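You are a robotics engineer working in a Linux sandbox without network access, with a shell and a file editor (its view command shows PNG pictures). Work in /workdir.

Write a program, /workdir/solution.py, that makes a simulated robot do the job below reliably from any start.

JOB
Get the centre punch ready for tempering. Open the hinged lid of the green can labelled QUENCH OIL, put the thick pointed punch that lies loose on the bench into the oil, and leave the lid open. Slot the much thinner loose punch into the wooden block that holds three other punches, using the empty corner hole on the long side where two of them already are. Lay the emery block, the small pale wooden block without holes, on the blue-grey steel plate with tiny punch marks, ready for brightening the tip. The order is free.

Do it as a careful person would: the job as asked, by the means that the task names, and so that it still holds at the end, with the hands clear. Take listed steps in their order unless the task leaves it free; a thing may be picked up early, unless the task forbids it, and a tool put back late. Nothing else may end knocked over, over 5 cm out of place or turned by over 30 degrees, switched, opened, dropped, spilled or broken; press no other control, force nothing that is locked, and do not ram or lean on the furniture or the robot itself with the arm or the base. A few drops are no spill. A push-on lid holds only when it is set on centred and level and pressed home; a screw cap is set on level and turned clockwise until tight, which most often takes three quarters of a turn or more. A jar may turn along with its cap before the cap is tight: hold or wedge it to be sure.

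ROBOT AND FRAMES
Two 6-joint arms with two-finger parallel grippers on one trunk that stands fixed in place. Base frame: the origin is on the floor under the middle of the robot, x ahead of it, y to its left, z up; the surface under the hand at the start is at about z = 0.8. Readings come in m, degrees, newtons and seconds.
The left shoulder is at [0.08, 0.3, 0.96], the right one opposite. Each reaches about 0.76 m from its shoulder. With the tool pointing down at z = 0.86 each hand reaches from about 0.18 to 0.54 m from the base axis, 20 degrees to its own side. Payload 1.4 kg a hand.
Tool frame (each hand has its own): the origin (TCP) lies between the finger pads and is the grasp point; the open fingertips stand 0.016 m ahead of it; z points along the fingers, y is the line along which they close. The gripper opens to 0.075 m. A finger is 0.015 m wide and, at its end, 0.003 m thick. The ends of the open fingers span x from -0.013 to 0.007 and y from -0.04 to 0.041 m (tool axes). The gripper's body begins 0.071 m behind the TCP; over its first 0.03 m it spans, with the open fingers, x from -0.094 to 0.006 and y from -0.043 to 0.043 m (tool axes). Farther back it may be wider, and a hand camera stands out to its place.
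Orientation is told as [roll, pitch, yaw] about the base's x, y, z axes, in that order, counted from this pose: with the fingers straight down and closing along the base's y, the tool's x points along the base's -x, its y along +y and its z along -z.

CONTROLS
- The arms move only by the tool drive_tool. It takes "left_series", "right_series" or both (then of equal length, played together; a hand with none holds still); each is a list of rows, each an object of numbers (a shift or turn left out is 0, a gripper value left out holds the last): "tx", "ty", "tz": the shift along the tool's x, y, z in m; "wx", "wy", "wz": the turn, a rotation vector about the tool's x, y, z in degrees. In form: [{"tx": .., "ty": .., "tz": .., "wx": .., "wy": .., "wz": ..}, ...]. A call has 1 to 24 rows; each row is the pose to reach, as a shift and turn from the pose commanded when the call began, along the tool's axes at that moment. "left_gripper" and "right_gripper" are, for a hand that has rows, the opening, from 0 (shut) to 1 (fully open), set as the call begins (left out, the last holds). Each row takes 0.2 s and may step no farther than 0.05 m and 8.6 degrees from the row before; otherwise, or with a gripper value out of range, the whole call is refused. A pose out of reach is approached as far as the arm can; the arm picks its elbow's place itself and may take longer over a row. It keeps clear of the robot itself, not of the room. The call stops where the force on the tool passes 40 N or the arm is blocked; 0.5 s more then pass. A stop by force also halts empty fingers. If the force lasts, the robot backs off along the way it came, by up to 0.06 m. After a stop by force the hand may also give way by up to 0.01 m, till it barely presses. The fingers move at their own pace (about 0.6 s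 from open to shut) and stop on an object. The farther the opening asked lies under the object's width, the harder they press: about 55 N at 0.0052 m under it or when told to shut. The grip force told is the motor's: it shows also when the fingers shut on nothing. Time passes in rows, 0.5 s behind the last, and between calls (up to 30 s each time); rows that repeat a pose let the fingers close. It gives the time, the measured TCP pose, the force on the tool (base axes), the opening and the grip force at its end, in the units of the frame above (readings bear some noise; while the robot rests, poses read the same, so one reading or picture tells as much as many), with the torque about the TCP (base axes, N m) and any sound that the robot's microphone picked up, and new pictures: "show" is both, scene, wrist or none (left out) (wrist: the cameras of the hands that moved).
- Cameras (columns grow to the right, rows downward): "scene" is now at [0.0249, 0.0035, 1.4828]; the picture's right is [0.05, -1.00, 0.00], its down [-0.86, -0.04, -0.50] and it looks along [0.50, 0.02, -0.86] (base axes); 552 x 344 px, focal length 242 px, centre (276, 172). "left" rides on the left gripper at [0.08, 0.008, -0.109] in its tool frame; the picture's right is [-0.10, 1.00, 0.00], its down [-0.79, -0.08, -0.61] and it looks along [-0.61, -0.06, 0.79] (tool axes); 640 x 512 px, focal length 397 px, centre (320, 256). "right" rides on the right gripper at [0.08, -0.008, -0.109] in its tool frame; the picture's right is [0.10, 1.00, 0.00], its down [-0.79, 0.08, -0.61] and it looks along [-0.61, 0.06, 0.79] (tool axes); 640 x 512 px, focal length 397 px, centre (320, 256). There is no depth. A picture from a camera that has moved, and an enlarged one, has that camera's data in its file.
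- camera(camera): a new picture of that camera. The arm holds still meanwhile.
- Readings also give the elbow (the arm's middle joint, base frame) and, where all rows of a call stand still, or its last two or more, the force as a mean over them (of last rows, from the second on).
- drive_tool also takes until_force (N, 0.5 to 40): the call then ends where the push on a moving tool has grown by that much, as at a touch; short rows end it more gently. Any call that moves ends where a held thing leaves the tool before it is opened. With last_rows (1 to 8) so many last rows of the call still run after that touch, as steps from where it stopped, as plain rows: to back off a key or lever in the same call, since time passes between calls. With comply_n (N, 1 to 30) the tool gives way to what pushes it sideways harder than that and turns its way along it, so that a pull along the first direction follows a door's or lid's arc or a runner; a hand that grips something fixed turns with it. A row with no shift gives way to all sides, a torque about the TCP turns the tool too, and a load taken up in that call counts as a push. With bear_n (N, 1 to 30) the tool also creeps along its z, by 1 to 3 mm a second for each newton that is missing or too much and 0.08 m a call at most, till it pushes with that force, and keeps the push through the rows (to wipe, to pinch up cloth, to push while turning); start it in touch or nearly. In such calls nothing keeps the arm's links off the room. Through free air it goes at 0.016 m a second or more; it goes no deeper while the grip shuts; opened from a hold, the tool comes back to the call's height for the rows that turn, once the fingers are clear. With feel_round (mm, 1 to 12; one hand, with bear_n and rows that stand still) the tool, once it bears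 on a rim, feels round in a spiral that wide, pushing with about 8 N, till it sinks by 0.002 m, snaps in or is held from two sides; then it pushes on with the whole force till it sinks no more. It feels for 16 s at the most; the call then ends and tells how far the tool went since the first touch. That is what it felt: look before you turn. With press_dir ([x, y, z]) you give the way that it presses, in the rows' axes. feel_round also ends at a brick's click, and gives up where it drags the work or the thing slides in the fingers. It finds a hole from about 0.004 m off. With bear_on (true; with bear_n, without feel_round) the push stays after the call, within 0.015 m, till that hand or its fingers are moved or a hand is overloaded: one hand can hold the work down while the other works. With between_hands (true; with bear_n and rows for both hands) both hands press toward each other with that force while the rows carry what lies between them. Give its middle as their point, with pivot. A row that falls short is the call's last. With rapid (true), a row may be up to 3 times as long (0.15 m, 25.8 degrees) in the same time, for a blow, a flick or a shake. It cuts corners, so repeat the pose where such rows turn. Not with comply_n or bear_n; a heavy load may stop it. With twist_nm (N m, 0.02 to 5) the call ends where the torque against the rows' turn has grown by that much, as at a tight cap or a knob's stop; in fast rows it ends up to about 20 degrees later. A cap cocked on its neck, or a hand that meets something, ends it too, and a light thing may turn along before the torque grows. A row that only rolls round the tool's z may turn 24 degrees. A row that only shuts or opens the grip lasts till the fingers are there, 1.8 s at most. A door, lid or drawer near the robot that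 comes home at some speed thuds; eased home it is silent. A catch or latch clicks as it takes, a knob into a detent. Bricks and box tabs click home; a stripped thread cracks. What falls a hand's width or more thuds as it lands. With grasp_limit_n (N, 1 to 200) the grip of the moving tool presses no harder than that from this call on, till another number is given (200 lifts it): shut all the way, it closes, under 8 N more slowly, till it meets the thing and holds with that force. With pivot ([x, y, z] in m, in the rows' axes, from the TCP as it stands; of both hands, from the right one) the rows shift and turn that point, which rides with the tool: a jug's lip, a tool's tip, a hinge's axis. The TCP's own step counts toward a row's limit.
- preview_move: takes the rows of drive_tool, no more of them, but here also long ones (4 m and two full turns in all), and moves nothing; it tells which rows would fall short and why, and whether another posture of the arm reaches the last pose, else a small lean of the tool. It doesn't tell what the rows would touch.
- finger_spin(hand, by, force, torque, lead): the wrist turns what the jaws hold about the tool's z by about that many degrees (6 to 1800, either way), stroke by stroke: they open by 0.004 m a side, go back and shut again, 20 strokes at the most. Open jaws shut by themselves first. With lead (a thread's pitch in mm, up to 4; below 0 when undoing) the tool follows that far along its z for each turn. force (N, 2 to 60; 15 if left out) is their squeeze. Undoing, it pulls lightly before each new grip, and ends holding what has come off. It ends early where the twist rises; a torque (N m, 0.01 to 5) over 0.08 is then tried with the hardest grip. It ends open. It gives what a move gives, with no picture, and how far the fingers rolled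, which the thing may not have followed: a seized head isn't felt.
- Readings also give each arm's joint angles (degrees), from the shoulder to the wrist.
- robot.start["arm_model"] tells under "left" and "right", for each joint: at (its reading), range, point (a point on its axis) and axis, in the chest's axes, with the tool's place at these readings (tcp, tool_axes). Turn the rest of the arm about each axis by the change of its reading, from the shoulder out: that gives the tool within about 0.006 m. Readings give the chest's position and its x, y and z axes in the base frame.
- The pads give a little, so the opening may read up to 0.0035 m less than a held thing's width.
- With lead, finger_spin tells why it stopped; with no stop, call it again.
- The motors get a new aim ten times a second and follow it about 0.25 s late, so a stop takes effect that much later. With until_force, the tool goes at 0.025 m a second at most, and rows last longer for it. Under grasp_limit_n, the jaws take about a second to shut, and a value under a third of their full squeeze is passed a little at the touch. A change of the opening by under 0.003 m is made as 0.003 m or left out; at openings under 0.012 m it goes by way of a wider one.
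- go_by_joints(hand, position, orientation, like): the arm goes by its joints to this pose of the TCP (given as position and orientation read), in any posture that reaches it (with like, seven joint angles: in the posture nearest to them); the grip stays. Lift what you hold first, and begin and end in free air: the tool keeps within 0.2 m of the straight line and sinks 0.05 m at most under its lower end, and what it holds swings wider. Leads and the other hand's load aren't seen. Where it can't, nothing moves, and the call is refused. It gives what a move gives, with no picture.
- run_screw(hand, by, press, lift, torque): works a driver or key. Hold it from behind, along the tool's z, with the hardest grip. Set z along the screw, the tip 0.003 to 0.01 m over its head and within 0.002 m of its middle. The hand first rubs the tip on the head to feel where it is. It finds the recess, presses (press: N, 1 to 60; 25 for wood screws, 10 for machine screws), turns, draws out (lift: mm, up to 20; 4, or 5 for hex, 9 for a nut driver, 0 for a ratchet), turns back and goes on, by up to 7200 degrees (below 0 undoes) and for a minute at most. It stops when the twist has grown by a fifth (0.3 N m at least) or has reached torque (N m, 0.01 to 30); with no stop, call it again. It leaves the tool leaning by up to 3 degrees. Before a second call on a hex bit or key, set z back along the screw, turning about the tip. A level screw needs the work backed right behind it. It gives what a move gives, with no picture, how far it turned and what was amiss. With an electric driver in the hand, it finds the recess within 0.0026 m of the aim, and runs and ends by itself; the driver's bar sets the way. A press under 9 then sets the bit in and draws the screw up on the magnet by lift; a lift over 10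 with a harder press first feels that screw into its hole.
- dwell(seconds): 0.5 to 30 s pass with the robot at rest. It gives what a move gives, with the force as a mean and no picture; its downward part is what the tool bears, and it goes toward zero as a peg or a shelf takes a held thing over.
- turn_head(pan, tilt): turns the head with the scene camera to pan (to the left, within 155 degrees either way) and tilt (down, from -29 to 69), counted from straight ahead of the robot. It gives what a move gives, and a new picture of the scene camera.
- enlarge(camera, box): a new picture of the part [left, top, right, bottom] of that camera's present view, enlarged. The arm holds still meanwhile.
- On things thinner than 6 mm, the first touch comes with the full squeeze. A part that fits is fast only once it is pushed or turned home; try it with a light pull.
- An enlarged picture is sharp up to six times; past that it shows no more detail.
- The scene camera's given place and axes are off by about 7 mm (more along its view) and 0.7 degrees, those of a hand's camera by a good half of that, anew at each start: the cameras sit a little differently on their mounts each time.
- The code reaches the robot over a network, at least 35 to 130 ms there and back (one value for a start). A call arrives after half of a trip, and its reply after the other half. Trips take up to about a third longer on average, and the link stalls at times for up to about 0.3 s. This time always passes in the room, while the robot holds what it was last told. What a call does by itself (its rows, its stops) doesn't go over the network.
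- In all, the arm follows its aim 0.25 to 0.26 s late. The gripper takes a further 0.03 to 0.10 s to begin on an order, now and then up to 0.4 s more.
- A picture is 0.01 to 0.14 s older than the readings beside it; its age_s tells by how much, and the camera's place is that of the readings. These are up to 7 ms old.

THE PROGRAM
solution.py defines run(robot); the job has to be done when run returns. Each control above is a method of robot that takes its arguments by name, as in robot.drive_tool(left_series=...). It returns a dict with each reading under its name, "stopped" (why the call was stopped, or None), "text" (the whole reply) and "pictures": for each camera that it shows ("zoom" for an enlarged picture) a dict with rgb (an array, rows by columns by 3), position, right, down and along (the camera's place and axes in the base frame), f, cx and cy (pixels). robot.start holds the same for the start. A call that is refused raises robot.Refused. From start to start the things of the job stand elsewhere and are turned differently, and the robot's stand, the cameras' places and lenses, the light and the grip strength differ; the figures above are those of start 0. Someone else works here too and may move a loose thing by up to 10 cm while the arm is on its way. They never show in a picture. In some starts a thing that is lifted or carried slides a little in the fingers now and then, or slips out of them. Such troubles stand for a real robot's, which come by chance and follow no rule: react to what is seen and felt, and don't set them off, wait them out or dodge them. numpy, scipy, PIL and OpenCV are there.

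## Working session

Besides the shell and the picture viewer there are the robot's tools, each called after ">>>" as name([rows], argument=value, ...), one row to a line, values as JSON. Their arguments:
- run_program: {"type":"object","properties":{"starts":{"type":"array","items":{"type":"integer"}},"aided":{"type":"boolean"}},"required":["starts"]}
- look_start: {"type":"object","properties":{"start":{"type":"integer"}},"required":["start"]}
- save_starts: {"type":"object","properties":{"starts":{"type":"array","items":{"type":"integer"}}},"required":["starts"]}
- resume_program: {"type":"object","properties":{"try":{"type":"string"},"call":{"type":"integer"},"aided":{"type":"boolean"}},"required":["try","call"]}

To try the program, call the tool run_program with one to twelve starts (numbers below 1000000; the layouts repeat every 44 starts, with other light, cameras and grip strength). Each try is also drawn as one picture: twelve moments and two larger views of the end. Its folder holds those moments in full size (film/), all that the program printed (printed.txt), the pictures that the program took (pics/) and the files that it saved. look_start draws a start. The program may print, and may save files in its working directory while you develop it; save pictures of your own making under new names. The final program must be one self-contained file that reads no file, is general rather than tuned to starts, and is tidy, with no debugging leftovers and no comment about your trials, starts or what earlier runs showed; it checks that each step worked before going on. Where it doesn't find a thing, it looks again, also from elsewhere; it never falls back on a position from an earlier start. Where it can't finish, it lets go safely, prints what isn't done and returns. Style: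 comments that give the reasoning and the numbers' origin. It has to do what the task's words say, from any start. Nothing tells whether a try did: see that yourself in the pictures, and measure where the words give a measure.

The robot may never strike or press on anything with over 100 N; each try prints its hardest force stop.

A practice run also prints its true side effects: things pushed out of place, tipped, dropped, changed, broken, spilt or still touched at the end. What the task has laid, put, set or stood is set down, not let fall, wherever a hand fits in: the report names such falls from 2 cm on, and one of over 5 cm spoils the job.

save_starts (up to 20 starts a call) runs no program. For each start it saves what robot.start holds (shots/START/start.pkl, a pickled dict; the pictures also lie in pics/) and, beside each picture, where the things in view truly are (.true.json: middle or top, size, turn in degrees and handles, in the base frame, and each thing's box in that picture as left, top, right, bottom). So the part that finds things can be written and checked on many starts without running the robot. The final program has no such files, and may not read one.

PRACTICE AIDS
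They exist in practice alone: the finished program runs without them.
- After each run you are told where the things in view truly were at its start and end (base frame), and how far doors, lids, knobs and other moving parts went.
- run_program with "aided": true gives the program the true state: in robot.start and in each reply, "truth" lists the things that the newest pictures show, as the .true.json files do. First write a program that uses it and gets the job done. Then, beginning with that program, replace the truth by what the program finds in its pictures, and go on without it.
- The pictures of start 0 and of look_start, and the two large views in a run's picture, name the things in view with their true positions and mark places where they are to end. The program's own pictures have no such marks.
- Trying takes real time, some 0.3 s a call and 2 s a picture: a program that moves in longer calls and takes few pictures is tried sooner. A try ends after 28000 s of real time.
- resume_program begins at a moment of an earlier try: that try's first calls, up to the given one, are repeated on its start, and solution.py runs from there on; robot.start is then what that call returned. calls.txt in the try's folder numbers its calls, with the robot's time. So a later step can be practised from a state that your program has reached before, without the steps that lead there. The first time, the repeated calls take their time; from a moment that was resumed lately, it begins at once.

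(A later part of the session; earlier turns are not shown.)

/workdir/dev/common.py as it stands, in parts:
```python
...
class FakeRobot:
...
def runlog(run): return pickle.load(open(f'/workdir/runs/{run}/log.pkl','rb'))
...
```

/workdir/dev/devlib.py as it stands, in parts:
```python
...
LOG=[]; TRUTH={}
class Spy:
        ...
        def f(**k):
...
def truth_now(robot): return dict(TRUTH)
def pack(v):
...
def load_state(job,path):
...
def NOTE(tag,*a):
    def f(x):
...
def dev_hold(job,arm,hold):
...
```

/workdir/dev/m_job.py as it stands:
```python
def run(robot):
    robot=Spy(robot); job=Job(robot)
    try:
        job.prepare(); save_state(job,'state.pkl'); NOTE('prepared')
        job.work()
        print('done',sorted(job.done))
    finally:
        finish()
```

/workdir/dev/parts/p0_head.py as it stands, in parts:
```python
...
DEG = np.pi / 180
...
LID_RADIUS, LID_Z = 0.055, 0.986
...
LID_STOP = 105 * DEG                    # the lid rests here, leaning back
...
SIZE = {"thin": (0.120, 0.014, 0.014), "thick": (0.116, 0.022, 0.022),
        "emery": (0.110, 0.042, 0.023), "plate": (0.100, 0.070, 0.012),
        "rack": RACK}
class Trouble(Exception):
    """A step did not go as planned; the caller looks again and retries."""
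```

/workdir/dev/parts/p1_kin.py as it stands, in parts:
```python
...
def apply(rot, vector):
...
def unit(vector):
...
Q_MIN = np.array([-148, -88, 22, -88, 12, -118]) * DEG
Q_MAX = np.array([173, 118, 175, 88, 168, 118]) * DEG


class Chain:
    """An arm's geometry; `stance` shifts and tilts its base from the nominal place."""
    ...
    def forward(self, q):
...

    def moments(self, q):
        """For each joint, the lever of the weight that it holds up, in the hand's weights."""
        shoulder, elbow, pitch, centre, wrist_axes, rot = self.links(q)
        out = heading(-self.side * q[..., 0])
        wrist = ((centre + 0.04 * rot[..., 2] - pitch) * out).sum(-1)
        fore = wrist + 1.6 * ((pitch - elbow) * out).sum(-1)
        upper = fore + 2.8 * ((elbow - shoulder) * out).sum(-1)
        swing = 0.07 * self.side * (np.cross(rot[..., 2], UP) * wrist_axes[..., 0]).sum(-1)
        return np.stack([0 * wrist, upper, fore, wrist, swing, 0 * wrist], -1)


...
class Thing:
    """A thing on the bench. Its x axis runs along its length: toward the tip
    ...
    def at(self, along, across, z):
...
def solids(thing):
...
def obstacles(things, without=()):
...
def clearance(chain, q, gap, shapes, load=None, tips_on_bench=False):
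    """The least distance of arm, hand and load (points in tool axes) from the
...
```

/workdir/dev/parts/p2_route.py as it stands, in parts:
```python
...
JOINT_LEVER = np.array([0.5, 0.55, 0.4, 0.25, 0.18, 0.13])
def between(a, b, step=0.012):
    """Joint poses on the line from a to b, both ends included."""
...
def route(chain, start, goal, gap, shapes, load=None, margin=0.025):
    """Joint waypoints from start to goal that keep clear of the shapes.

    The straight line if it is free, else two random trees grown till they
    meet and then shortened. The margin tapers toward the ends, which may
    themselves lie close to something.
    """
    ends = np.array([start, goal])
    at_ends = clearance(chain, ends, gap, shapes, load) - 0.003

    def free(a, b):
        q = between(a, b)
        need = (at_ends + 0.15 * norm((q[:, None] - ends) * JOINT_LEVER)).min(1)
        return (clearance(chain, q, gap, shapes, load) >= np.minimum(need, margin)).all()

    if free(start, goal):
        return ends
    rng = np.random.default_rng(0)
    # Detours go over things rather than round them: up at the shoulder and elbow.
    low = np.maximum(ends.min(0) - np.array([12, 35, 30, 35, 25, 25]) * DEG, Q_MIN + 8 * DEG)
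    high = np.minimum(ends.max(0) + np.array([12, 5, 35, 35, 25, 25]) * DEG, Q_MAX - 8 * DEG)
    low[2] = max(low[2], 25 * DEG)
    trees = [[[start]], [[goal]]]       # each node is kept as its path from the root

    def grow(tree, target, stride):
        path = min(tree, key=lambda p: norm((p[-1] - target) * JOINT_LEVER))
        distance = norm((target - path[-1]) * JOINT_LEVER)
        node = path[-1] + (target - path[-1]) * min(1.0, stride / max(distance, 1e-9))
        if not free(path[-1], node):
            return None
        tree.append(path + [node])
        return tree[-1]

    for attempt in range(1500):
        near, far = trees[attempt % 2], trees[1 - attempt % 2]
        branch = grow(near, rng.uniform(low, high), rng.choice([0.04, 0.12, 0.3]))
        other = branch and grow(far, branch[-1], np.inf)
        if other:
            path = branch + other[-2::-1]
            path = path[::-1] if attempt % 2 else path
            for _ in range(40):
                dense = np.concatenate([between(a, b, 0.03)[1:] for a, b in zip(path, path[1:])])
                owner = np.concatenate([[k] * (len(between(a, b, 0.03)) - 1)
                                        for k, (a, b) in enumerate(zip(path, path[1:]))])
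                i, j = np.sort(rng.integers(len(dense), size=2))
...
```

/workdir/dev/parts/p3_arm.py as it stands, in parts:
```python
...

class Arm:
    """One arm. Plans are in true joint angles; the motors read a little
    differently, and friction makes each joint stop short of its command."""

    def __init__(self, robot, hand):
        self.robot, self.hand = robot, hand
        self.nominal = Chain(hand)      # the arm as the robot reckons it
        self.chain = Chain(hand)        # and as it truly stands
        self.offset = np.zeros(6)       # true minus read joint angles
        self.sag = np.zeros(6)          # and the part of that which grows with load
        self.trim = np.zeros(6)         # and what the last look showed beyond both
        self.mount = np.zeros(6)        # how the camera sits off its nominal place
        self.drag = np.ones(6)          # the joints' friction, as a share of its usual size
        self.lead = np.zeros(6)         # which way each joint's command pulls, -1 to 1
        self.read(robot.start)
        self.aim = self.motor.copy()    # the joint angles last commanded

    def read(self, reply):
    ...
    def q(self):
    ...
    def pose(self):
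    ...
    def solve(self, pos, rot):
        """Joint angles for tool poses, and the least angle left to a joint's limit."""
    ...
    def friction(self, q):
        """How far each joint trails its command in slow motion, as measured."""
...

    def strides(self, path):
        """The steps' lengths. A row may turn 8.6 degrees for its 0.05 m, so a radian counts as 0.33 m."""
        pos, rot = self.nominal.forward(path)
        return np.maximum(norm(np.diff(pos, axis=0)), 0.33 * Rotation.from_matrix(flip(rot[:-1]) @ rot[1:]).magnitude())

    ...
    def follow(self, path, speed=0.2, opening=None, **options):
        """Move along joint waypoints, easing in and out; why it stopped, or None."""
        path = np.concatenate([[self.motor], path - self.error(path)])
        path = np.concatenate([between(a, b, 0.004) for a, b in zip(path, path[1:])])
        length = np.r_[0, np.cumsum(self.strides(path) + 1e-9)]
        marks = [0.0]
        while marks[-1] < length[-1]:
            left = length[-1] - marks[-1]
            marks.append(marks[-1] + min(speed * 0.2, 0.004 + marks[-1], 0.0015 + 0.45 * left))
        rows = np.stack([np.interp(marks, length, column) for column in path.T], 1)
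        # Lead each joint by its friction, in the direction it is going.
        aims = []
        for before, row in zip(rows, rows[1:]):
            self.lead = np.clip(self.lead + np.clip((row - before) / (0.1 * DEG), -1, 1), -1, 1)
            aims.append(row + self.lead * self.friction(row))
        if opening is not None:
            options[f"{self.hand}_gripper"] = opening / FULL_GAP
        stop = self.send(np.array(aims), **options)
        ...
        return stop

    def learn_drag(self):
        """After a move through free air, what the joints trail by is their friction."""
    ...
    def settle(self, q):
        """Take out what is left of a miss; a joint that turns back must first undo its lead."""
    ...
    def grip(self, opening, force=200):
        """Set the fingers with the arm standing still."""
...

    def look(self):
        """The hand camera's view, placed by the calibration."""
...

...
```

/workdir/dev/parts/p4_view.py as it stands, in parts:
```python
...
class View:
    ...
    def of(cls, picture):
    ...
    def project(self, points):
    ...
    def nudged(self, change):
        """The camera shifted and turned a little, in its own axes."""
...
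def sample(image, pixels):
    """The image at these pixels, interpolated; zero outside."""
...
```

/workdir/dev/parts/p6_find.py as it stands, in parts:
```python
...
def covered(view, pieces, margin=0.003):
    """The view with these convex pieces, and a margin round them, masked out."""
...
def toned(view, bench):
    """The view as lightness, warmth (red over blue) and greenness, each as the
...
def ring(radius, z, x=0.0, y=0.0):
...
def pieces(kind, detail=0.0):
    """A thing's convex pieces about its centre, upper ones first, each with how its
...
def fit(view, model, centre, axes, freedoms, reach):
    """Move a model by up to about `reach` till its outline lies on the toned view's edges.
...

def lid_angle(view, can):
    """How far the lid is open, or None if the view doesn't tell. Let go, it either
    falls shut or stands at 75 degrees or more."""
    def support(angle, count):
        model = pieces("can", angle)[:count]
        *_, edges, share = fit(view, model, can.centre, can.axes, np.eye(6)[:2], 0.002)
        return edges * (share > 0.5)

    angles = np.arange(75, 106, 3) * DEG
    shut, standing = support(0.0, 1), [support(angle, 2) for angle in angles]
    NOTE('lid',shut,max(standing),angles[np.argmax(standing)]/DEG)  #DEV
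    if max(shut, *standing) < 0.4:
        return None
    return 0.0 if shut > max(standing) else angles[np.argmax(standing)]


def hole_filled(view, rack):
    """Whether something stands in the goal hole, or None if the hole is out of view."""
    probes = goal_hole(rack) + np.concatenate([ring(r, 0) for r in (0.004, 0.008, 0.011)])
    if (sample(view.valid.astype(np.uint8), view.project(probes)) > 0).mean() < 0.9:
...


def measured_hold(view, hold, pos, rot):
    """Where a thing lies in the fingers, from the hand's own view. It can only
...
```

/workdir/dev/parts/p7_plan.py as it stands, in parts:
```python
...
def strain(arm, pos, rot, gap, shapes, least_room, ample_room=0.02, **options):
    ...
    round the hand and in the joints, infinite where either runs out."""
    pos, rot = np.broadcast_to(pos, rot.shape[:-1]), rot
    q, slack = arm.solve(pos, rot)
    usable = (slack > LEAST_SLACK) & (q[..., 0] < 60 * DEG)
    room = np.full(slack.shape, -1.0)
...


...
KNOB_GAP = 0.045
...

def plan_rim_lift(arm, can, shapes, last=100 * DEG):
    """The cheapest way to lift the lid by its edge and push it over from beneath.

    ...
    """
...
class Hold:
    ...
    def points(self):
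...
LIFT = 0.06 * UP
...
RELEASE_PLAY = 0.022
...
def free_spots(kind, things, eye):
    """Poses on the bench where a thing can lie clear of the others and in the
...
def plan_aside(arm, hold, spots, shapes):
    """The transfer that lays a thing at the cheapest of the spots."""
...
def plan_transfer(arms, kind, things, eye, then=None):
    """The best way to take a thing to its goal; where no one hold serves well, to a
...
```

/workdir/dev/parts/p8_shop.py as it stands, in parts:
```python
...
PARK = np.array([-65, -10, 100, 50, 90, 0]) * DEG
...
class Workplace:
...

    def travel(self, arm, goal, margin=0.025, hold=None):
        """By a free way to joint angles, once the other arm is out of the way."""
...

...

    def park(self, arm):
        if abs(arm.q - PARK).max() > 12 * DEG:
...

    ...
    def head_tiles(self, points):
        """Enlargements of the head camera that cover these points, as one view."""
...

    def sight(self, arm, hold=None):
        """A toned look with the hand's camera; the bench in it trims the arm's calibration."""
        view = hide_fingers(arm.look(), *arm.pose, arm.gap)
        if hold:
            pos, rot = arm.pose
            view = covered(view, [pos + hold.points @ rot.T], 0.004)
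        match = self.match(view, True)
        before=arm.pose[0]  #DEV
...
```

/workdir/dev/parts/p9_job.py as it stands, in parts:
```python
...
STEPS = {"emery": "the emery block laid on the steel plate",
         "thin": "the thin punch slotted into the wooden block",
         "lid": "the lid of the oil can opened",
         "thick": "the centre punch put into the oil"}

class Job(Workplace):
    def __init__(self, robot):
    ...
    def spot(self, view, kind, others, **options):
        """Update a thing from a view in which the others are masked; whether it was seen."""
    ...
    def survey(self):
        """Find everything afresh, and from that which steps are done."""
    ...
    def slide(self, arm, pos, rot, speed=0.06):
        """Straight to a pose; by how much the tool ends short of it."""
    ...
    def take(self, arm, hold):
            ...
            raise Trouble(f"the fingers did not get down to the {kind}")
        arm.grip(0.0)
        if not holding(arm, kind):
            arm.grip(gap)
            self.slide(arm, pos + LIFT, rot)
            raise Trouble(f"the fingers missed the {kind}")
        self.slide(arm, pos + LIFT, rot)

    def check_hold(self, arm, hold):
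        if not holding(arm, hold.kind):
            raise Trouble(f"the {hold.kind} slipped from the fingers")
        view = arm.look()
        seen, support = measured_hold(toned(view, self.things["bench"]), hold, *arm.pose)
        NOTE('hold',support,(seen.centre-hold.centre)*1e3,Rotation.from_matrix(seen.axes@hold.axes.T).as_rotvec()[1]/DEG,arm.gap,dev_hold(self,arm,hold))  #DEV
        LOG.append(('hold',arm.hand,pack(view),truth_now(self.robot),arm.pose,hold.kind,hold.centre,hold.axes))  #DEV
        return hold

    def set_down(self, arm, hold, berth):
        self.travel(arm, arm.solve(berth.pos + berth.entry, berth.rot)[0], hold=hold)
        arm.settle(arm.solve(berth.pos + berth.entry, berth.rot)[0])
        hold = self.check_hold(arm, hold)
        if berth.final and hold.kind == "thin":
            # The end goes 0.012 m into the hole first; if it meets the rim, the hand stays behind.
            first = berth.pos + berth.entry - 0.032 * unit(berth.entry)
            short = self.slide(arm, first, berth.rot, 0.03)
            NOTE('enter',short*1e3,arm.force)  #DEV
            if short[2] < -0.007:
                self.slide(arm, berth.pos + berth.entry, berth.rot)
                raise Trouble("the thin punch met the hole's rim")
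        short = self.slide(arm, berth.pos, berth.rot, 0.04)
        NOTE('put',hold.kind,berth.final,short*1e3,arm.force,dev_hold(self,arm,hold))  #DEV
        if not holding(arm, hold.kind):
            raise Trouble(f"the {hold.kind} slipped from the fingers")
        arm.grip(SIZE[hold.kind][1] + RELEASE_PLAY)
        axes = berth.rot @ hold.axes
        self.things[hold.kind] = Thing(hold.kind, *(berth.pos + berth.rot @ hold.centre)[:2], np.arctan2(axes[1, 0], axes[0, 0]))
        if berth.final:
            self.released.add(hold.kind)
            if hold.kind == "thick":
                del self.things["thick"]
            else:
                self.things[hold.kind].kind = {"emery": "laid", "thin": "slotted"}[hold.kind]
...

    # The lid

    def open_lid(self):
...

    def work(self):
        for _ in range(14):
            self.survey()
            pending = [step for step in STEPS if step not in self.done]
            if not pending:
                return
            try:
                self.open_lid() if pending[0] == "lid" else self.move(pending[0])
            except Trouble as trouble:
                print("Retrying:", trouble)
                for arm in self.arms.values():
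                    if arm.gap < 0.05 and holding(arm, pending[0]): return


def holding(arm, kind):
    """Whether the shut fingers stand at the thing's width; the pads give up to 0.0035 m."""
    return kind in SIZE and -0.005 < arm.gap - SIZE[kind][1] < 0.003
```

View /tmp/a.png

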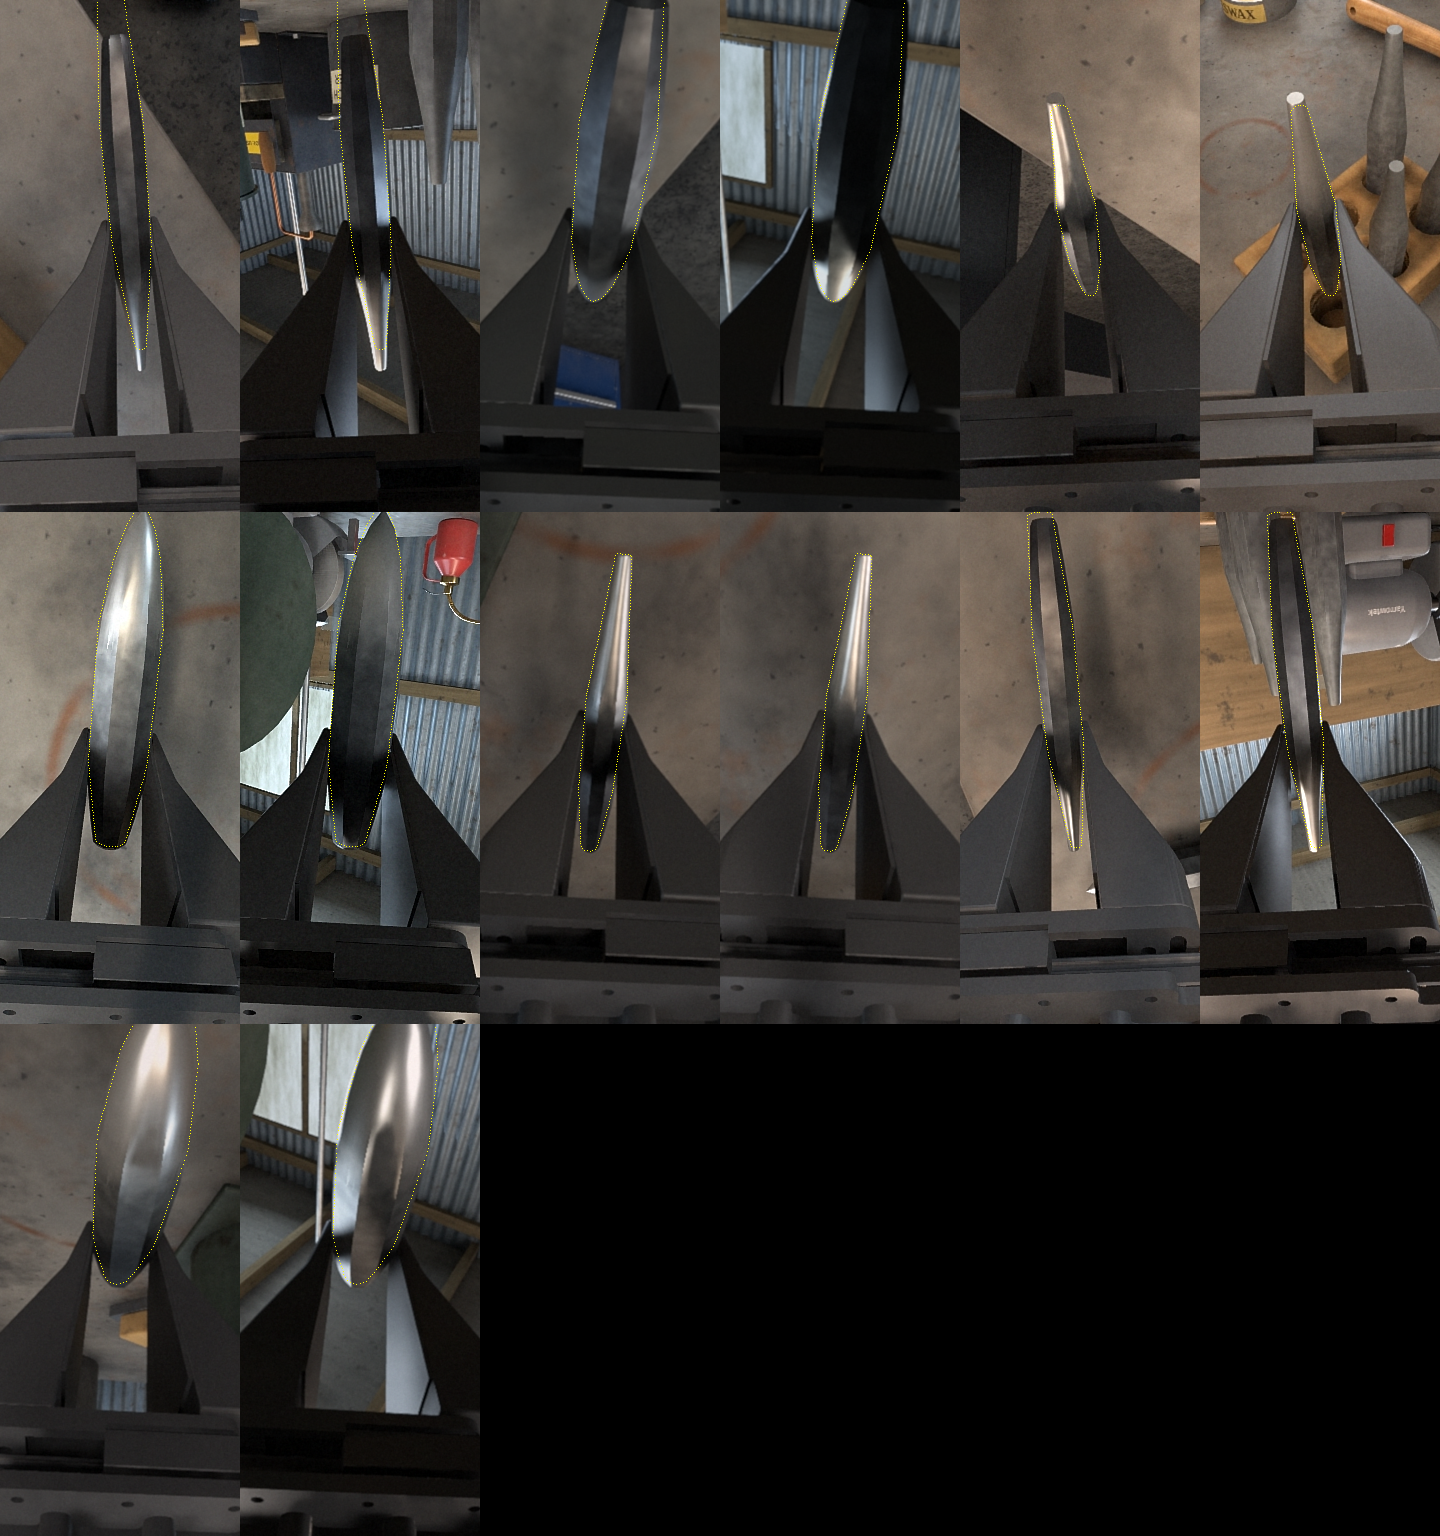

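```bash
cd /workdir/dev; cat > t33.py <<'E'
from common import *
D={}
for run in ['016_start0','017_start16','017_start39','017_start17']+sys.argv[1:]:
    gap=1; L=runlog(run)
    for n,e in enumerate(L):
        if e[0]=='send': gap=e[5]
        if e[0]=='follow' and (0.012<gap<0.0216 or 0.038<gap<0.0415):
            _,hand,row,motor,lead,aim,speed,stop=e
            h=min([(abs(m-n),x) for m,x in enumerate(L) if x[0]=='hold'],key=lambda t:t[0])[1]
            ch=Chain(hand); f=lambda q:(lambda p,r:p+r@h[6])(*ch.forward(q))
            Jz=np.array([(f(motor+1e-4*d)-f(motor))[2]/1e-4 for d in np.eye(6)])
            D.setdefault(h[5],[]).append((Jz,(row-motor)/DEG))
for k,d in D.items():
    J,M=map(np.array,zip(*d)); c=(J*M).sum(0)/((J*J).sum(0)+1e-9); print(k,len(J),c.round(1),'res',(M-c*J).std(0).round(2))
job=Job(FakeRobot(17)); load_state(job,'../runs/017_start17/state.pkl'); L=runlog('017_start17')
job.things={k:Thing(**t) for k,t in [e for e in L if e[0]=='look'][-1][4].items()}; job.things['can'].detail=LID_STOP
arm=job.arms['left']; arm.motor=[e for e in L if e[0]=='follow'][-1][3]; print(arm.q/DEG,arm.pose[0],job.things['can'])
for k,t in job.things.items(): print(k,[float(clearance(arm.chain,arm.q,0.045,[s]).round(3)) for s in solids(t)])
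print(clearance(arm.chain,between(arm.q,PARK),0.045,obstacles(job.things)).round(3)[:20])
E
python3 t33.py
```

```text
emery 12 [  0.    0.7  -0.2   2.8   3.9 -20.7] res [0.08 0.39 0.65 0.59 0.17 0.15]
thin 19 [ 0.   0.7  0.8  7.7  4.3 -3.4] res [0.08 0.27 0.27 0.36 0.38 0.2 ]
thick 9 [ 0.   1.4  2.  14.2  6.2  7.6] res [0.13 0.4  0.57 0.66 0.23 0.19]
[ 54.782 -23.109 163.548 -58.918 159.247 -84.527] [0.315 0.226 1.064] Thing(kind='can', x=np.float64(0.45477777788202334), y=np.float64(0.20490357468504927), yaw=np.float64(-0.2835392812823644), detail=1.8325957145940461)
bench [0.022, 0.022, 0.022]
can [0.022, 0.022, 0.022, 0.022, 0.017]
rack [0.022, 0.022, 0.022, 0.022]
emery [0.022]
plate [0.022]
thick [0.022]
thin [0.022]
[ 0.017  0.014  0.011  0.008  0.006  0.005  0.004  0.004  0.005  0.005  0.003  0.001  0.    -0.001 -0.003 -0.001 -0.003 -0.003 -0.002 -0.002]
```

```bash
cd /workdir/dev; python3 - <<'E'
import re
p='parts/p2_route.py'; s=open(p).read()
s=s.replace('''    The straight line if it is free, else two random trees grown till they
    meet and then shortened. The margin tapers toward the ends, which may
    themselves lie close to something.
''','''    The straight line if it is free, else two random trees grown till they
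    meet and then shortened. The margin tapers toward the ends, which may
    themselves lie close to something, and shrinks while no way is found.
''')
s=s.replace('''    for attempt in range(1500):
        near, far = trees[attempt % 2], trees[1 - attempt % 2]
        branch = grow(near, rng.uniform(low, high), rng.choice([0.04, 0.12, 0.3]))
''','''    for attempt in range(1, 2400):
        if attempt % 400 == 0:
            margin *= 0.7
        near, far = trees[attempt % 2], trees[1 - attempt % 2]
        # Short steps from a known pose find the way out of a tight spot.
        nearby = near[rng.integers(len(near))][-1] + rng.normal(0, 0.025, 6) / JOINT_LEVER
        target = rng.uniform(low, high) if rng.random() < 0.6 else np.clip(nearby, floor, ceiling)
        branch = grow(near, target, rng.choice([0.04, 0.12, 0.3]))
''')
s=s.replace('''    low = np.maximum(ends.min(0) - np.array([12, 35, 30, 35, 25, 25]) * DEG, Q_MIN + 8 * DEG)
    high = np.minimum(ends.max(0) + np.array([12, 5, 35, 35, 25, 25]) * DEG, Q_MAX - 8 * DEG)
    low[2] = max(low[2], 25 * DEG)
''','''    floor, ceiling = Q_MIN + 8 * DEG, np.minimum(Q_MAX - 8 * DEG, np.r_[MOST_INWARD, Q_MAX[1:]])
    low = np.maximum(ends.min(0) - np.array([12, 35, 30, 35, 25, 25]) * DEG, floor)
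    high = np.minimum(ends.max(0) + np.array([12, 5, 35, 35, 25, 25]) * DEG, ceiling)
''')
open(p,'w').write(s)
p='parts/p1_kin.py'; s=open(p).read()
s=s.replace('''Q_MAX = np.array([173, 118, 175, 88, 168, 118]) * DEG
''','''Q_MAX = np.array([173, 118, 175, 88, 168, 118]) * DEG
MOST_INWARD = 60 * DEG      # swung farther in, the arm would near the trunk
''')
s=s.replace('''    def moments(self, q):''','''    def levers(self, q, point):
        """How far a point of the tool rises for a radian of each joint."""
        def height(angles):
            pos, rot = self.forward(angles)
            return (pos + apply(rot, point))[..., 2]
        return (height(q[..., None, :] + 1e-4 * np.eye(6)) - height(q)[..., None]) / 1e-4

    def moments(self, q):''')
open(p,'w').write(s)
p='parts/p7_plan.py'; s=open(p).read()
s=s.replace("(q[..., 0] < 60 * DEG)","(q[..., 0] < MOST_INWARD)")
s=s.replace("    pos, rot = np.broadcast_to(pos, rot.shape[:-1]), rot\n","    pos = np.broadcast_to(pos, rot.shape[:-1])\n")
open(p,'w').write(s)
p='parts/p3_arm.py'; s=open(p).read()
s=s.replace('''class Arm:
''','''# How far each joint gives per metre of lever under the centre punch, and the
# other things' weights as a share of its, from where the loaded arm comes to rest.
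GIVE = np.array([0, 1.6, 2.0, 14.0, 8.0, 0]) * DEG
WEIGHT = {"thick": 1.0, "thin": 0.5, "emery": 0.25}


class Arm:
''')
s=s.replace('''        self.read(robot.start)
''','''        self.hold = None                # what the fingers carry, and how
        self.read(robot.start)
''')
s=s.replace('''    def strides(self, path):''','''    def droop(self, q):
        """How far each joint hangs below its command under the load."""
        return GIVE * WEIGHT[self.hold.kind] * self.nominal.levers(q, self.hold.centre) if self.hold else 0.0

    def strides(self, path):''')
s=s.replace("aims.append(row + self.lead * self.friction(row))","aims.append(row + self.lead * self.friction(row) + self.droop(row))")
open(p,'w').write(s)
E
cat >> t33.py <<'E'
t=time.time(); print(route(arm.chain,arm.q,PARK,0.045,obstacles(job.things))/DEG,time.time()-t)
E
python3 t33.py | tail -8
```

```text
 [ 54.709 -24.682 148.932 -51.86  144.397 -87.615]
 [ 52.047 -24.524 143.77  -42.782 140.733 -87.633]
 [ 37.987 -22.958 134.172 -24.378 132.023 -79.2  ]
 [ 20.693 -20.811 127.738 -10.725 124.547 -66.237]
 [ -2.704 -17.881 119.633   6.744 114.794 -48.409]
 [-55.728 -11.207 102.094  44.947  93.191  -7.605]
 [-65.    -10.    100.     50.     90.      0.   ]
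 [-65.    -10.    100.     50.     90.      0.   ]] 0.6474285125732422
```

```bash
cd /workdir/dev; python3 - <<'E'
p='parts/p8_shop.py'; s=open(p).read()
a=s.index('    def travel('); b=s.index('    def park(')
s=s[:a]+'''    def around(self, arm):
        """The shapes that an arm has to keep clear of."""
        return obstacles(self.things, without=[arm.hold.kind] if arm.hold else [])

    def travel(self, arm, goal, margin=0.025):
        """By a free way to joint angles, once the other arm is out of the way."""
        for other in self.arms.values():
            if other is not arm:
                self.park(other)
        self.go(arm, goal, margin)

    def go(self, arm, goal, margin=0.025):
        path = route(arm.chain, arm.q, goal, arm.gap, self.around(arm), arm.hold and arm.hold.points, margin)
        arm.trim = np.zeros(6)
        stop = arm.follow(path[1:], 0.14 if arm.hold else 0.2)
        if stop:
            raise Trouble(f"the {arm.hand} arm was stopped on its way: {stop}")
        if not arm.hold:
            arm.learn_drag()

'''+s[b:]
s=s.replace('''    def sight(self, arm, hold=None):''','''    def sight(self, arm):''')
s=s.replace('''        if hold:
            pos, rot = arm.pose
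            view = covered(view, [pos + hold.points @ rot.T], 0.004)
''','''        if arm.hold:
            pos, rot = arm.pose
            view = covered(view, [pos + arm.hold.points @ rot.T], 0.004)
''')
open(p,'w').write(s)

p='parts/p6_find.py'; s=open(p).read()
a=s.index('def lid_angle('); b=s.index('def hole_filled(')
s=s[:a]+'''def lid_angle(view, can):
    """How far the lid is open, or None if the view doesn't tell. Let go, it either
    falls shut or stands at 75 degrees or more."""
    def support(angle, count):
        model = pieces("can", angle)[:count]
        *_, edges, share = fit(view, model, can.centre, can.axes, np.eye(6)[:2], 0.002)
        return edges * (share > 0.5)

    angles = np.arange(75, 106, 3) * DEG
    knob, standing = support(0.0, 1), [support(angle, 2) for angle in angles]
    mouth = np.median(sample(view.rgb, view.project(can.at(0, 0, LID_Z) + ring(0.03, 0)))[:, 0])
    NOTE('lid',knob,max(standing),angles[np.argmax(standing)]/DEG,mouth)  #DEV
    # The outline of a standing lid has a support of 0.5 or more, that of a shut lid's knob 0.6.
    if max(standing) > 0.44:
        return angles[np.argmax(standing)]
    return 0.0 if knob > 0.45 else None


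'''+s[b:]
open(p,'w').write(s)

p='parts/p9_job.py'; s=open(p).read()
a=s.index('        arm.grip(0.0)\n        if not holding'); b=s.index('    # The lid\n')
s=s[:a]+'''        arm.grip(0.0)
        arm.hold = hold
        self.dev_check(arm,'grip')  #DEV
        if not arm.holding():
            self.let_go(arm, gap)
            self.slide(arm, pos + LIFT, rot)
            raise Trouble(f"the fingers missed the {kind}")
        self.slide(arm, pos + LIFT, rot)

    def let_go(self, arm, opening):
        arm.grip(opening)
        arm.hold = None

    def dev_check(self,arm,tag):  #DEV
        hold=arm.hold; view=arm.look(); pos,rot=arm.pose  #DEV
        seen, support = measured_hold(toned(view, self.things["bench"]), hold, *arm.pose)  #DEV
        NOTE('hold',tag,support,(seen.centre-hold.centre)*1e3,Rotation.from_matrix(seen.axes@hold.axes.T).as_rotvec()[1]/DEG,arm.gap,dev_hold(self,arm,hold))  #DEV
        head=tag=='entry' and pack(self.head_tiles(pos+hold.points@rot.T).nudged(self.head_error))  #DEV
        LOG.append(('hold',arm.hand,pack(view),truth_now(self.robot),arm.pose,hold.kind,hold.centre,hold.axes,tag,head,{k:dict(vars(t)) for k,t in self.things.items()}))  #DEV

    def check_hold(self, arm, tag):
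        if not arm.holding():
            raise Trouble(f"the {arm.hold.kind} slipped from the fingers")
        self.dev_check(arm,tag)  #DEV

    def set_down(self, arm, berth):
        kind = arm.hold.kind
        self.travel(arm, arm.solve(berth.pos + berth.entry, berth.rot)[0])
        arm.settle(arm.solve(berth.pos + berth.entry, berth.rot)[0])
        self.check_hold(arm, 'entry')
        if berth.final and kind == "thin":
            # The end goes 0.012 m into the hole first; if it meets the rim, the hand stays behind.
            first = berth.pos + berth.entry - 0.032 * unit(berth.entry)
            short = self.slide(arm, first, berth.rot, 0.03)
            NOTE('enter',short*1e3,arm.force)  #DEV
            if short[2] < -0.007:
                self.slide(arm, berth.pos + berth.entry, berth.rot)
                raise Trouble("the thin punch met the hole's rim")
        if berth.final:
            self.released.add(kind)
        short = self.slide(arm, berth.pos, berth.rot, 0.04)
        NOTE('put',kind,berth.final,short*1e3,arm.force,dev_hold(self,arm,arm.hold))  #DEV
        axes = berth.rot @ arm.hold.axes
        rests_as = {"emery": "laid", "thin": "slotted"}.get(kind) if berth.final else kind
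        self.things[kind] = Thing(rests_as, *(berth.pos + berth.rot @ arm.hold.centre)[:2], np.arctan2(axes[1, 0], axes[0, 0]))
        if not rests_as:
            del self.things[kind]
        self.let_go(arm, SIZE[kind][1] + RELEASE_PLAY)
        self.slide(arm, berth.pos + berth.exit, berth.rot)

    def move(self, kind):
        if kind not in self.things or (kind == "emery" and "plate" not in self.things):
            raise Trouble(f"the {kind} or its place is not to be found")
        transfer = plan_transfer(self.arms.values(), kind, self.things, self.head.position)
        if not transfer.arm:
            raise Trouble(f"no way to take the {kind} and set it down")
        arm = transfer.arm
        NOTE('plan',kind,arm.hand,transfer.cost,transfer.berth.final)  #DEV
        self.take(arm, transfer.hold)
        self.check_hold(arm, 'lift')
        self.set_down(arm, transfer.berth)

    def empty_hands(self):
        """After a mishap, lay down on a free spot whatever is still held."""
        for arm in self.arms.values():
            if arm.hold and arm.holding():
                spots = free_spots(arm.hold.kind, self.things, self.head.position)
                aside = plan_aside(arm, arm.hold, spots, self.around(arm))
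                if not aside.arm:
                    raise Trouble(f"no place to lay the {arm.hold.kind} down")
                self.set_down(arm, aside.berth)
            elif arm.hold:
                self.things.pop(arm.hold.kind, None)
                self.let_go(arm, KNOB_GAP)

'''+s[b:]
a=s.index('    def work(self):')
s=s[:a]+'''    def work(self):
        """Look, do the step that has been tried least, and look again."""
        tries = dict.fromkeys(STEPS, 0)
        for _ in range(len(STEPS) * MOST_TRIES):
            try:
                self.empty_hands()
                self.survey()
                ready = [step for step in STEPS if step not in self.done and tries[step] < MOST_TRIES
                         and (step != "thick" or "lid" in self.done)]
                if not ready:
                    return
                step = min(ready, key=tries.get)
                tries[step] += 1
                self.open_lid() if step == "lid" else self.move(step)
            except Trouble as trouble:
                print("Looking again:", trouble)
                NOTE('TROUBLE',trouble)  #DEV
'''
s=s.replace('''class Job(Workplace):''','''MOST_TRIES = 6


class Job(Workplace):''').replace('"}\n\n\nMOST_TRIES','"}\nMOST_TRIES')
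open(p,'w').write(s)
p='parts/p3_arm.py'; s=open(p).read()
s=s.replace('''    def look(self):''','''    def holding(self):
        """Whether the shut fingers stand at the load's width; the pads give up to 0.0035 m."""
        return -0.005 < self.gap - SIZE[self.hold.kind][1] < 0.003

    def look(self):''')
open(p,'w').write(s)
p='parts/p7_plan.py'; s=open(p).read()
s=s.replace("def plan_rim_lift(arm, can, shapes, last=100 * DEG):","def plan_rim_lift(arm, can, shapes, last=104 * DEG):")
open(p,'w').write(s)
E
./build.sh m_job.py; cat > n.sh <<'E'
#!/bin/sh
# short notes of runs
for r in "$@"; do echo "== $r"; grep -v ' confirm \| hole \| sight \| prepared\|find can\|find rack\| calib ' /workdir/runs/$r/notes.txt | sed 's/ yaw\/tilt//; s/true err/T/; s/model elev //' | cut -c1-150; done
E
chmod +x n.sh; python3 t10.py 2>&1 | tail -3; cat t10.py
```

```text
13 0.67 -0.01 -168 [inf  0. inf  0.]
26 0.58 0.12  179 [inf  0. inf  0.]
27 0.54 0.02  173 [inf  0. inf  0.]
from common import *
rng=np.random.default_rng(0)
def ev(W,s):
    o=[]
    for h in HANDS:
        a=Arm(FakeRobot(0),h); sh=obstacles(W,['can']); c,rows=plan_lid(a,W['can'],sh); c2,q=plan_rim_lift(a,W['can'],sh)
        o+=[c if rows[-1][0]>94*DEG else np.inf,c2]
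    o=np.array(o)
    if o[[0,2]].min()>3: print(s,'%.2f %.2f %4.0f'%(W['can'].x,W['can'].y,wrap(W['can'].yaw)/DEG),o.round(1))
for s in range(44): ev(layout(s),s)
print('random yaw')
for s in range(44):
    W=layout(s); W['can'].yaw=rng.uniform(-np.pi,np.pi); ev(W,s)
```

```bash
cd /workdir/dev; python3 t10.py 2>&1 | tr '\n' ';' | sed 's/  */ /g'
```

```text
2 0.74 0.08 -131 [inf 0.2 inf inf];16 0.56 0.09 -178 [inf 0. inf 0.];17 0.45 0.21 -16 [3.2 inf 3.1 2.7];18 0.61 0.10 -180 [inf 0. inf 0.];24 0.63 0.11 168 [inf 0. inf 0.];26 0.58 0.12 -178 [inf 0. inf 0.];29 0.61 0.03 -168 [inf 0. inf 0.];31 0.71 0.10 100 [inf 1.9 inf inf];34 0.56 0.10 177 [inf 0. inf 0.];35 0.61 0.19 179 [inf 0. inf 0.9];37 0.58 0.07 175 [inf 0. inf 0.];random yaw;2 0.74 0.08 -165 [inf 0.2 inf inf];3 0.62 0.08 -174 [inf 0. inf 0.];5 0.59 0.10 149 [inf 0.1 inf 0.2];9 0.61 0.11 157 [inf 0.1 inf 0.2];11 0.60 0.04 -179 [inf 0. inf 0.];13 0.67 -0.01 -168 [inf 0. inf 0.];26 0.58 0.12 179 [inf 0. inf 0.];27 0.54 0.02 173 [inf 0. inf 0.];
```

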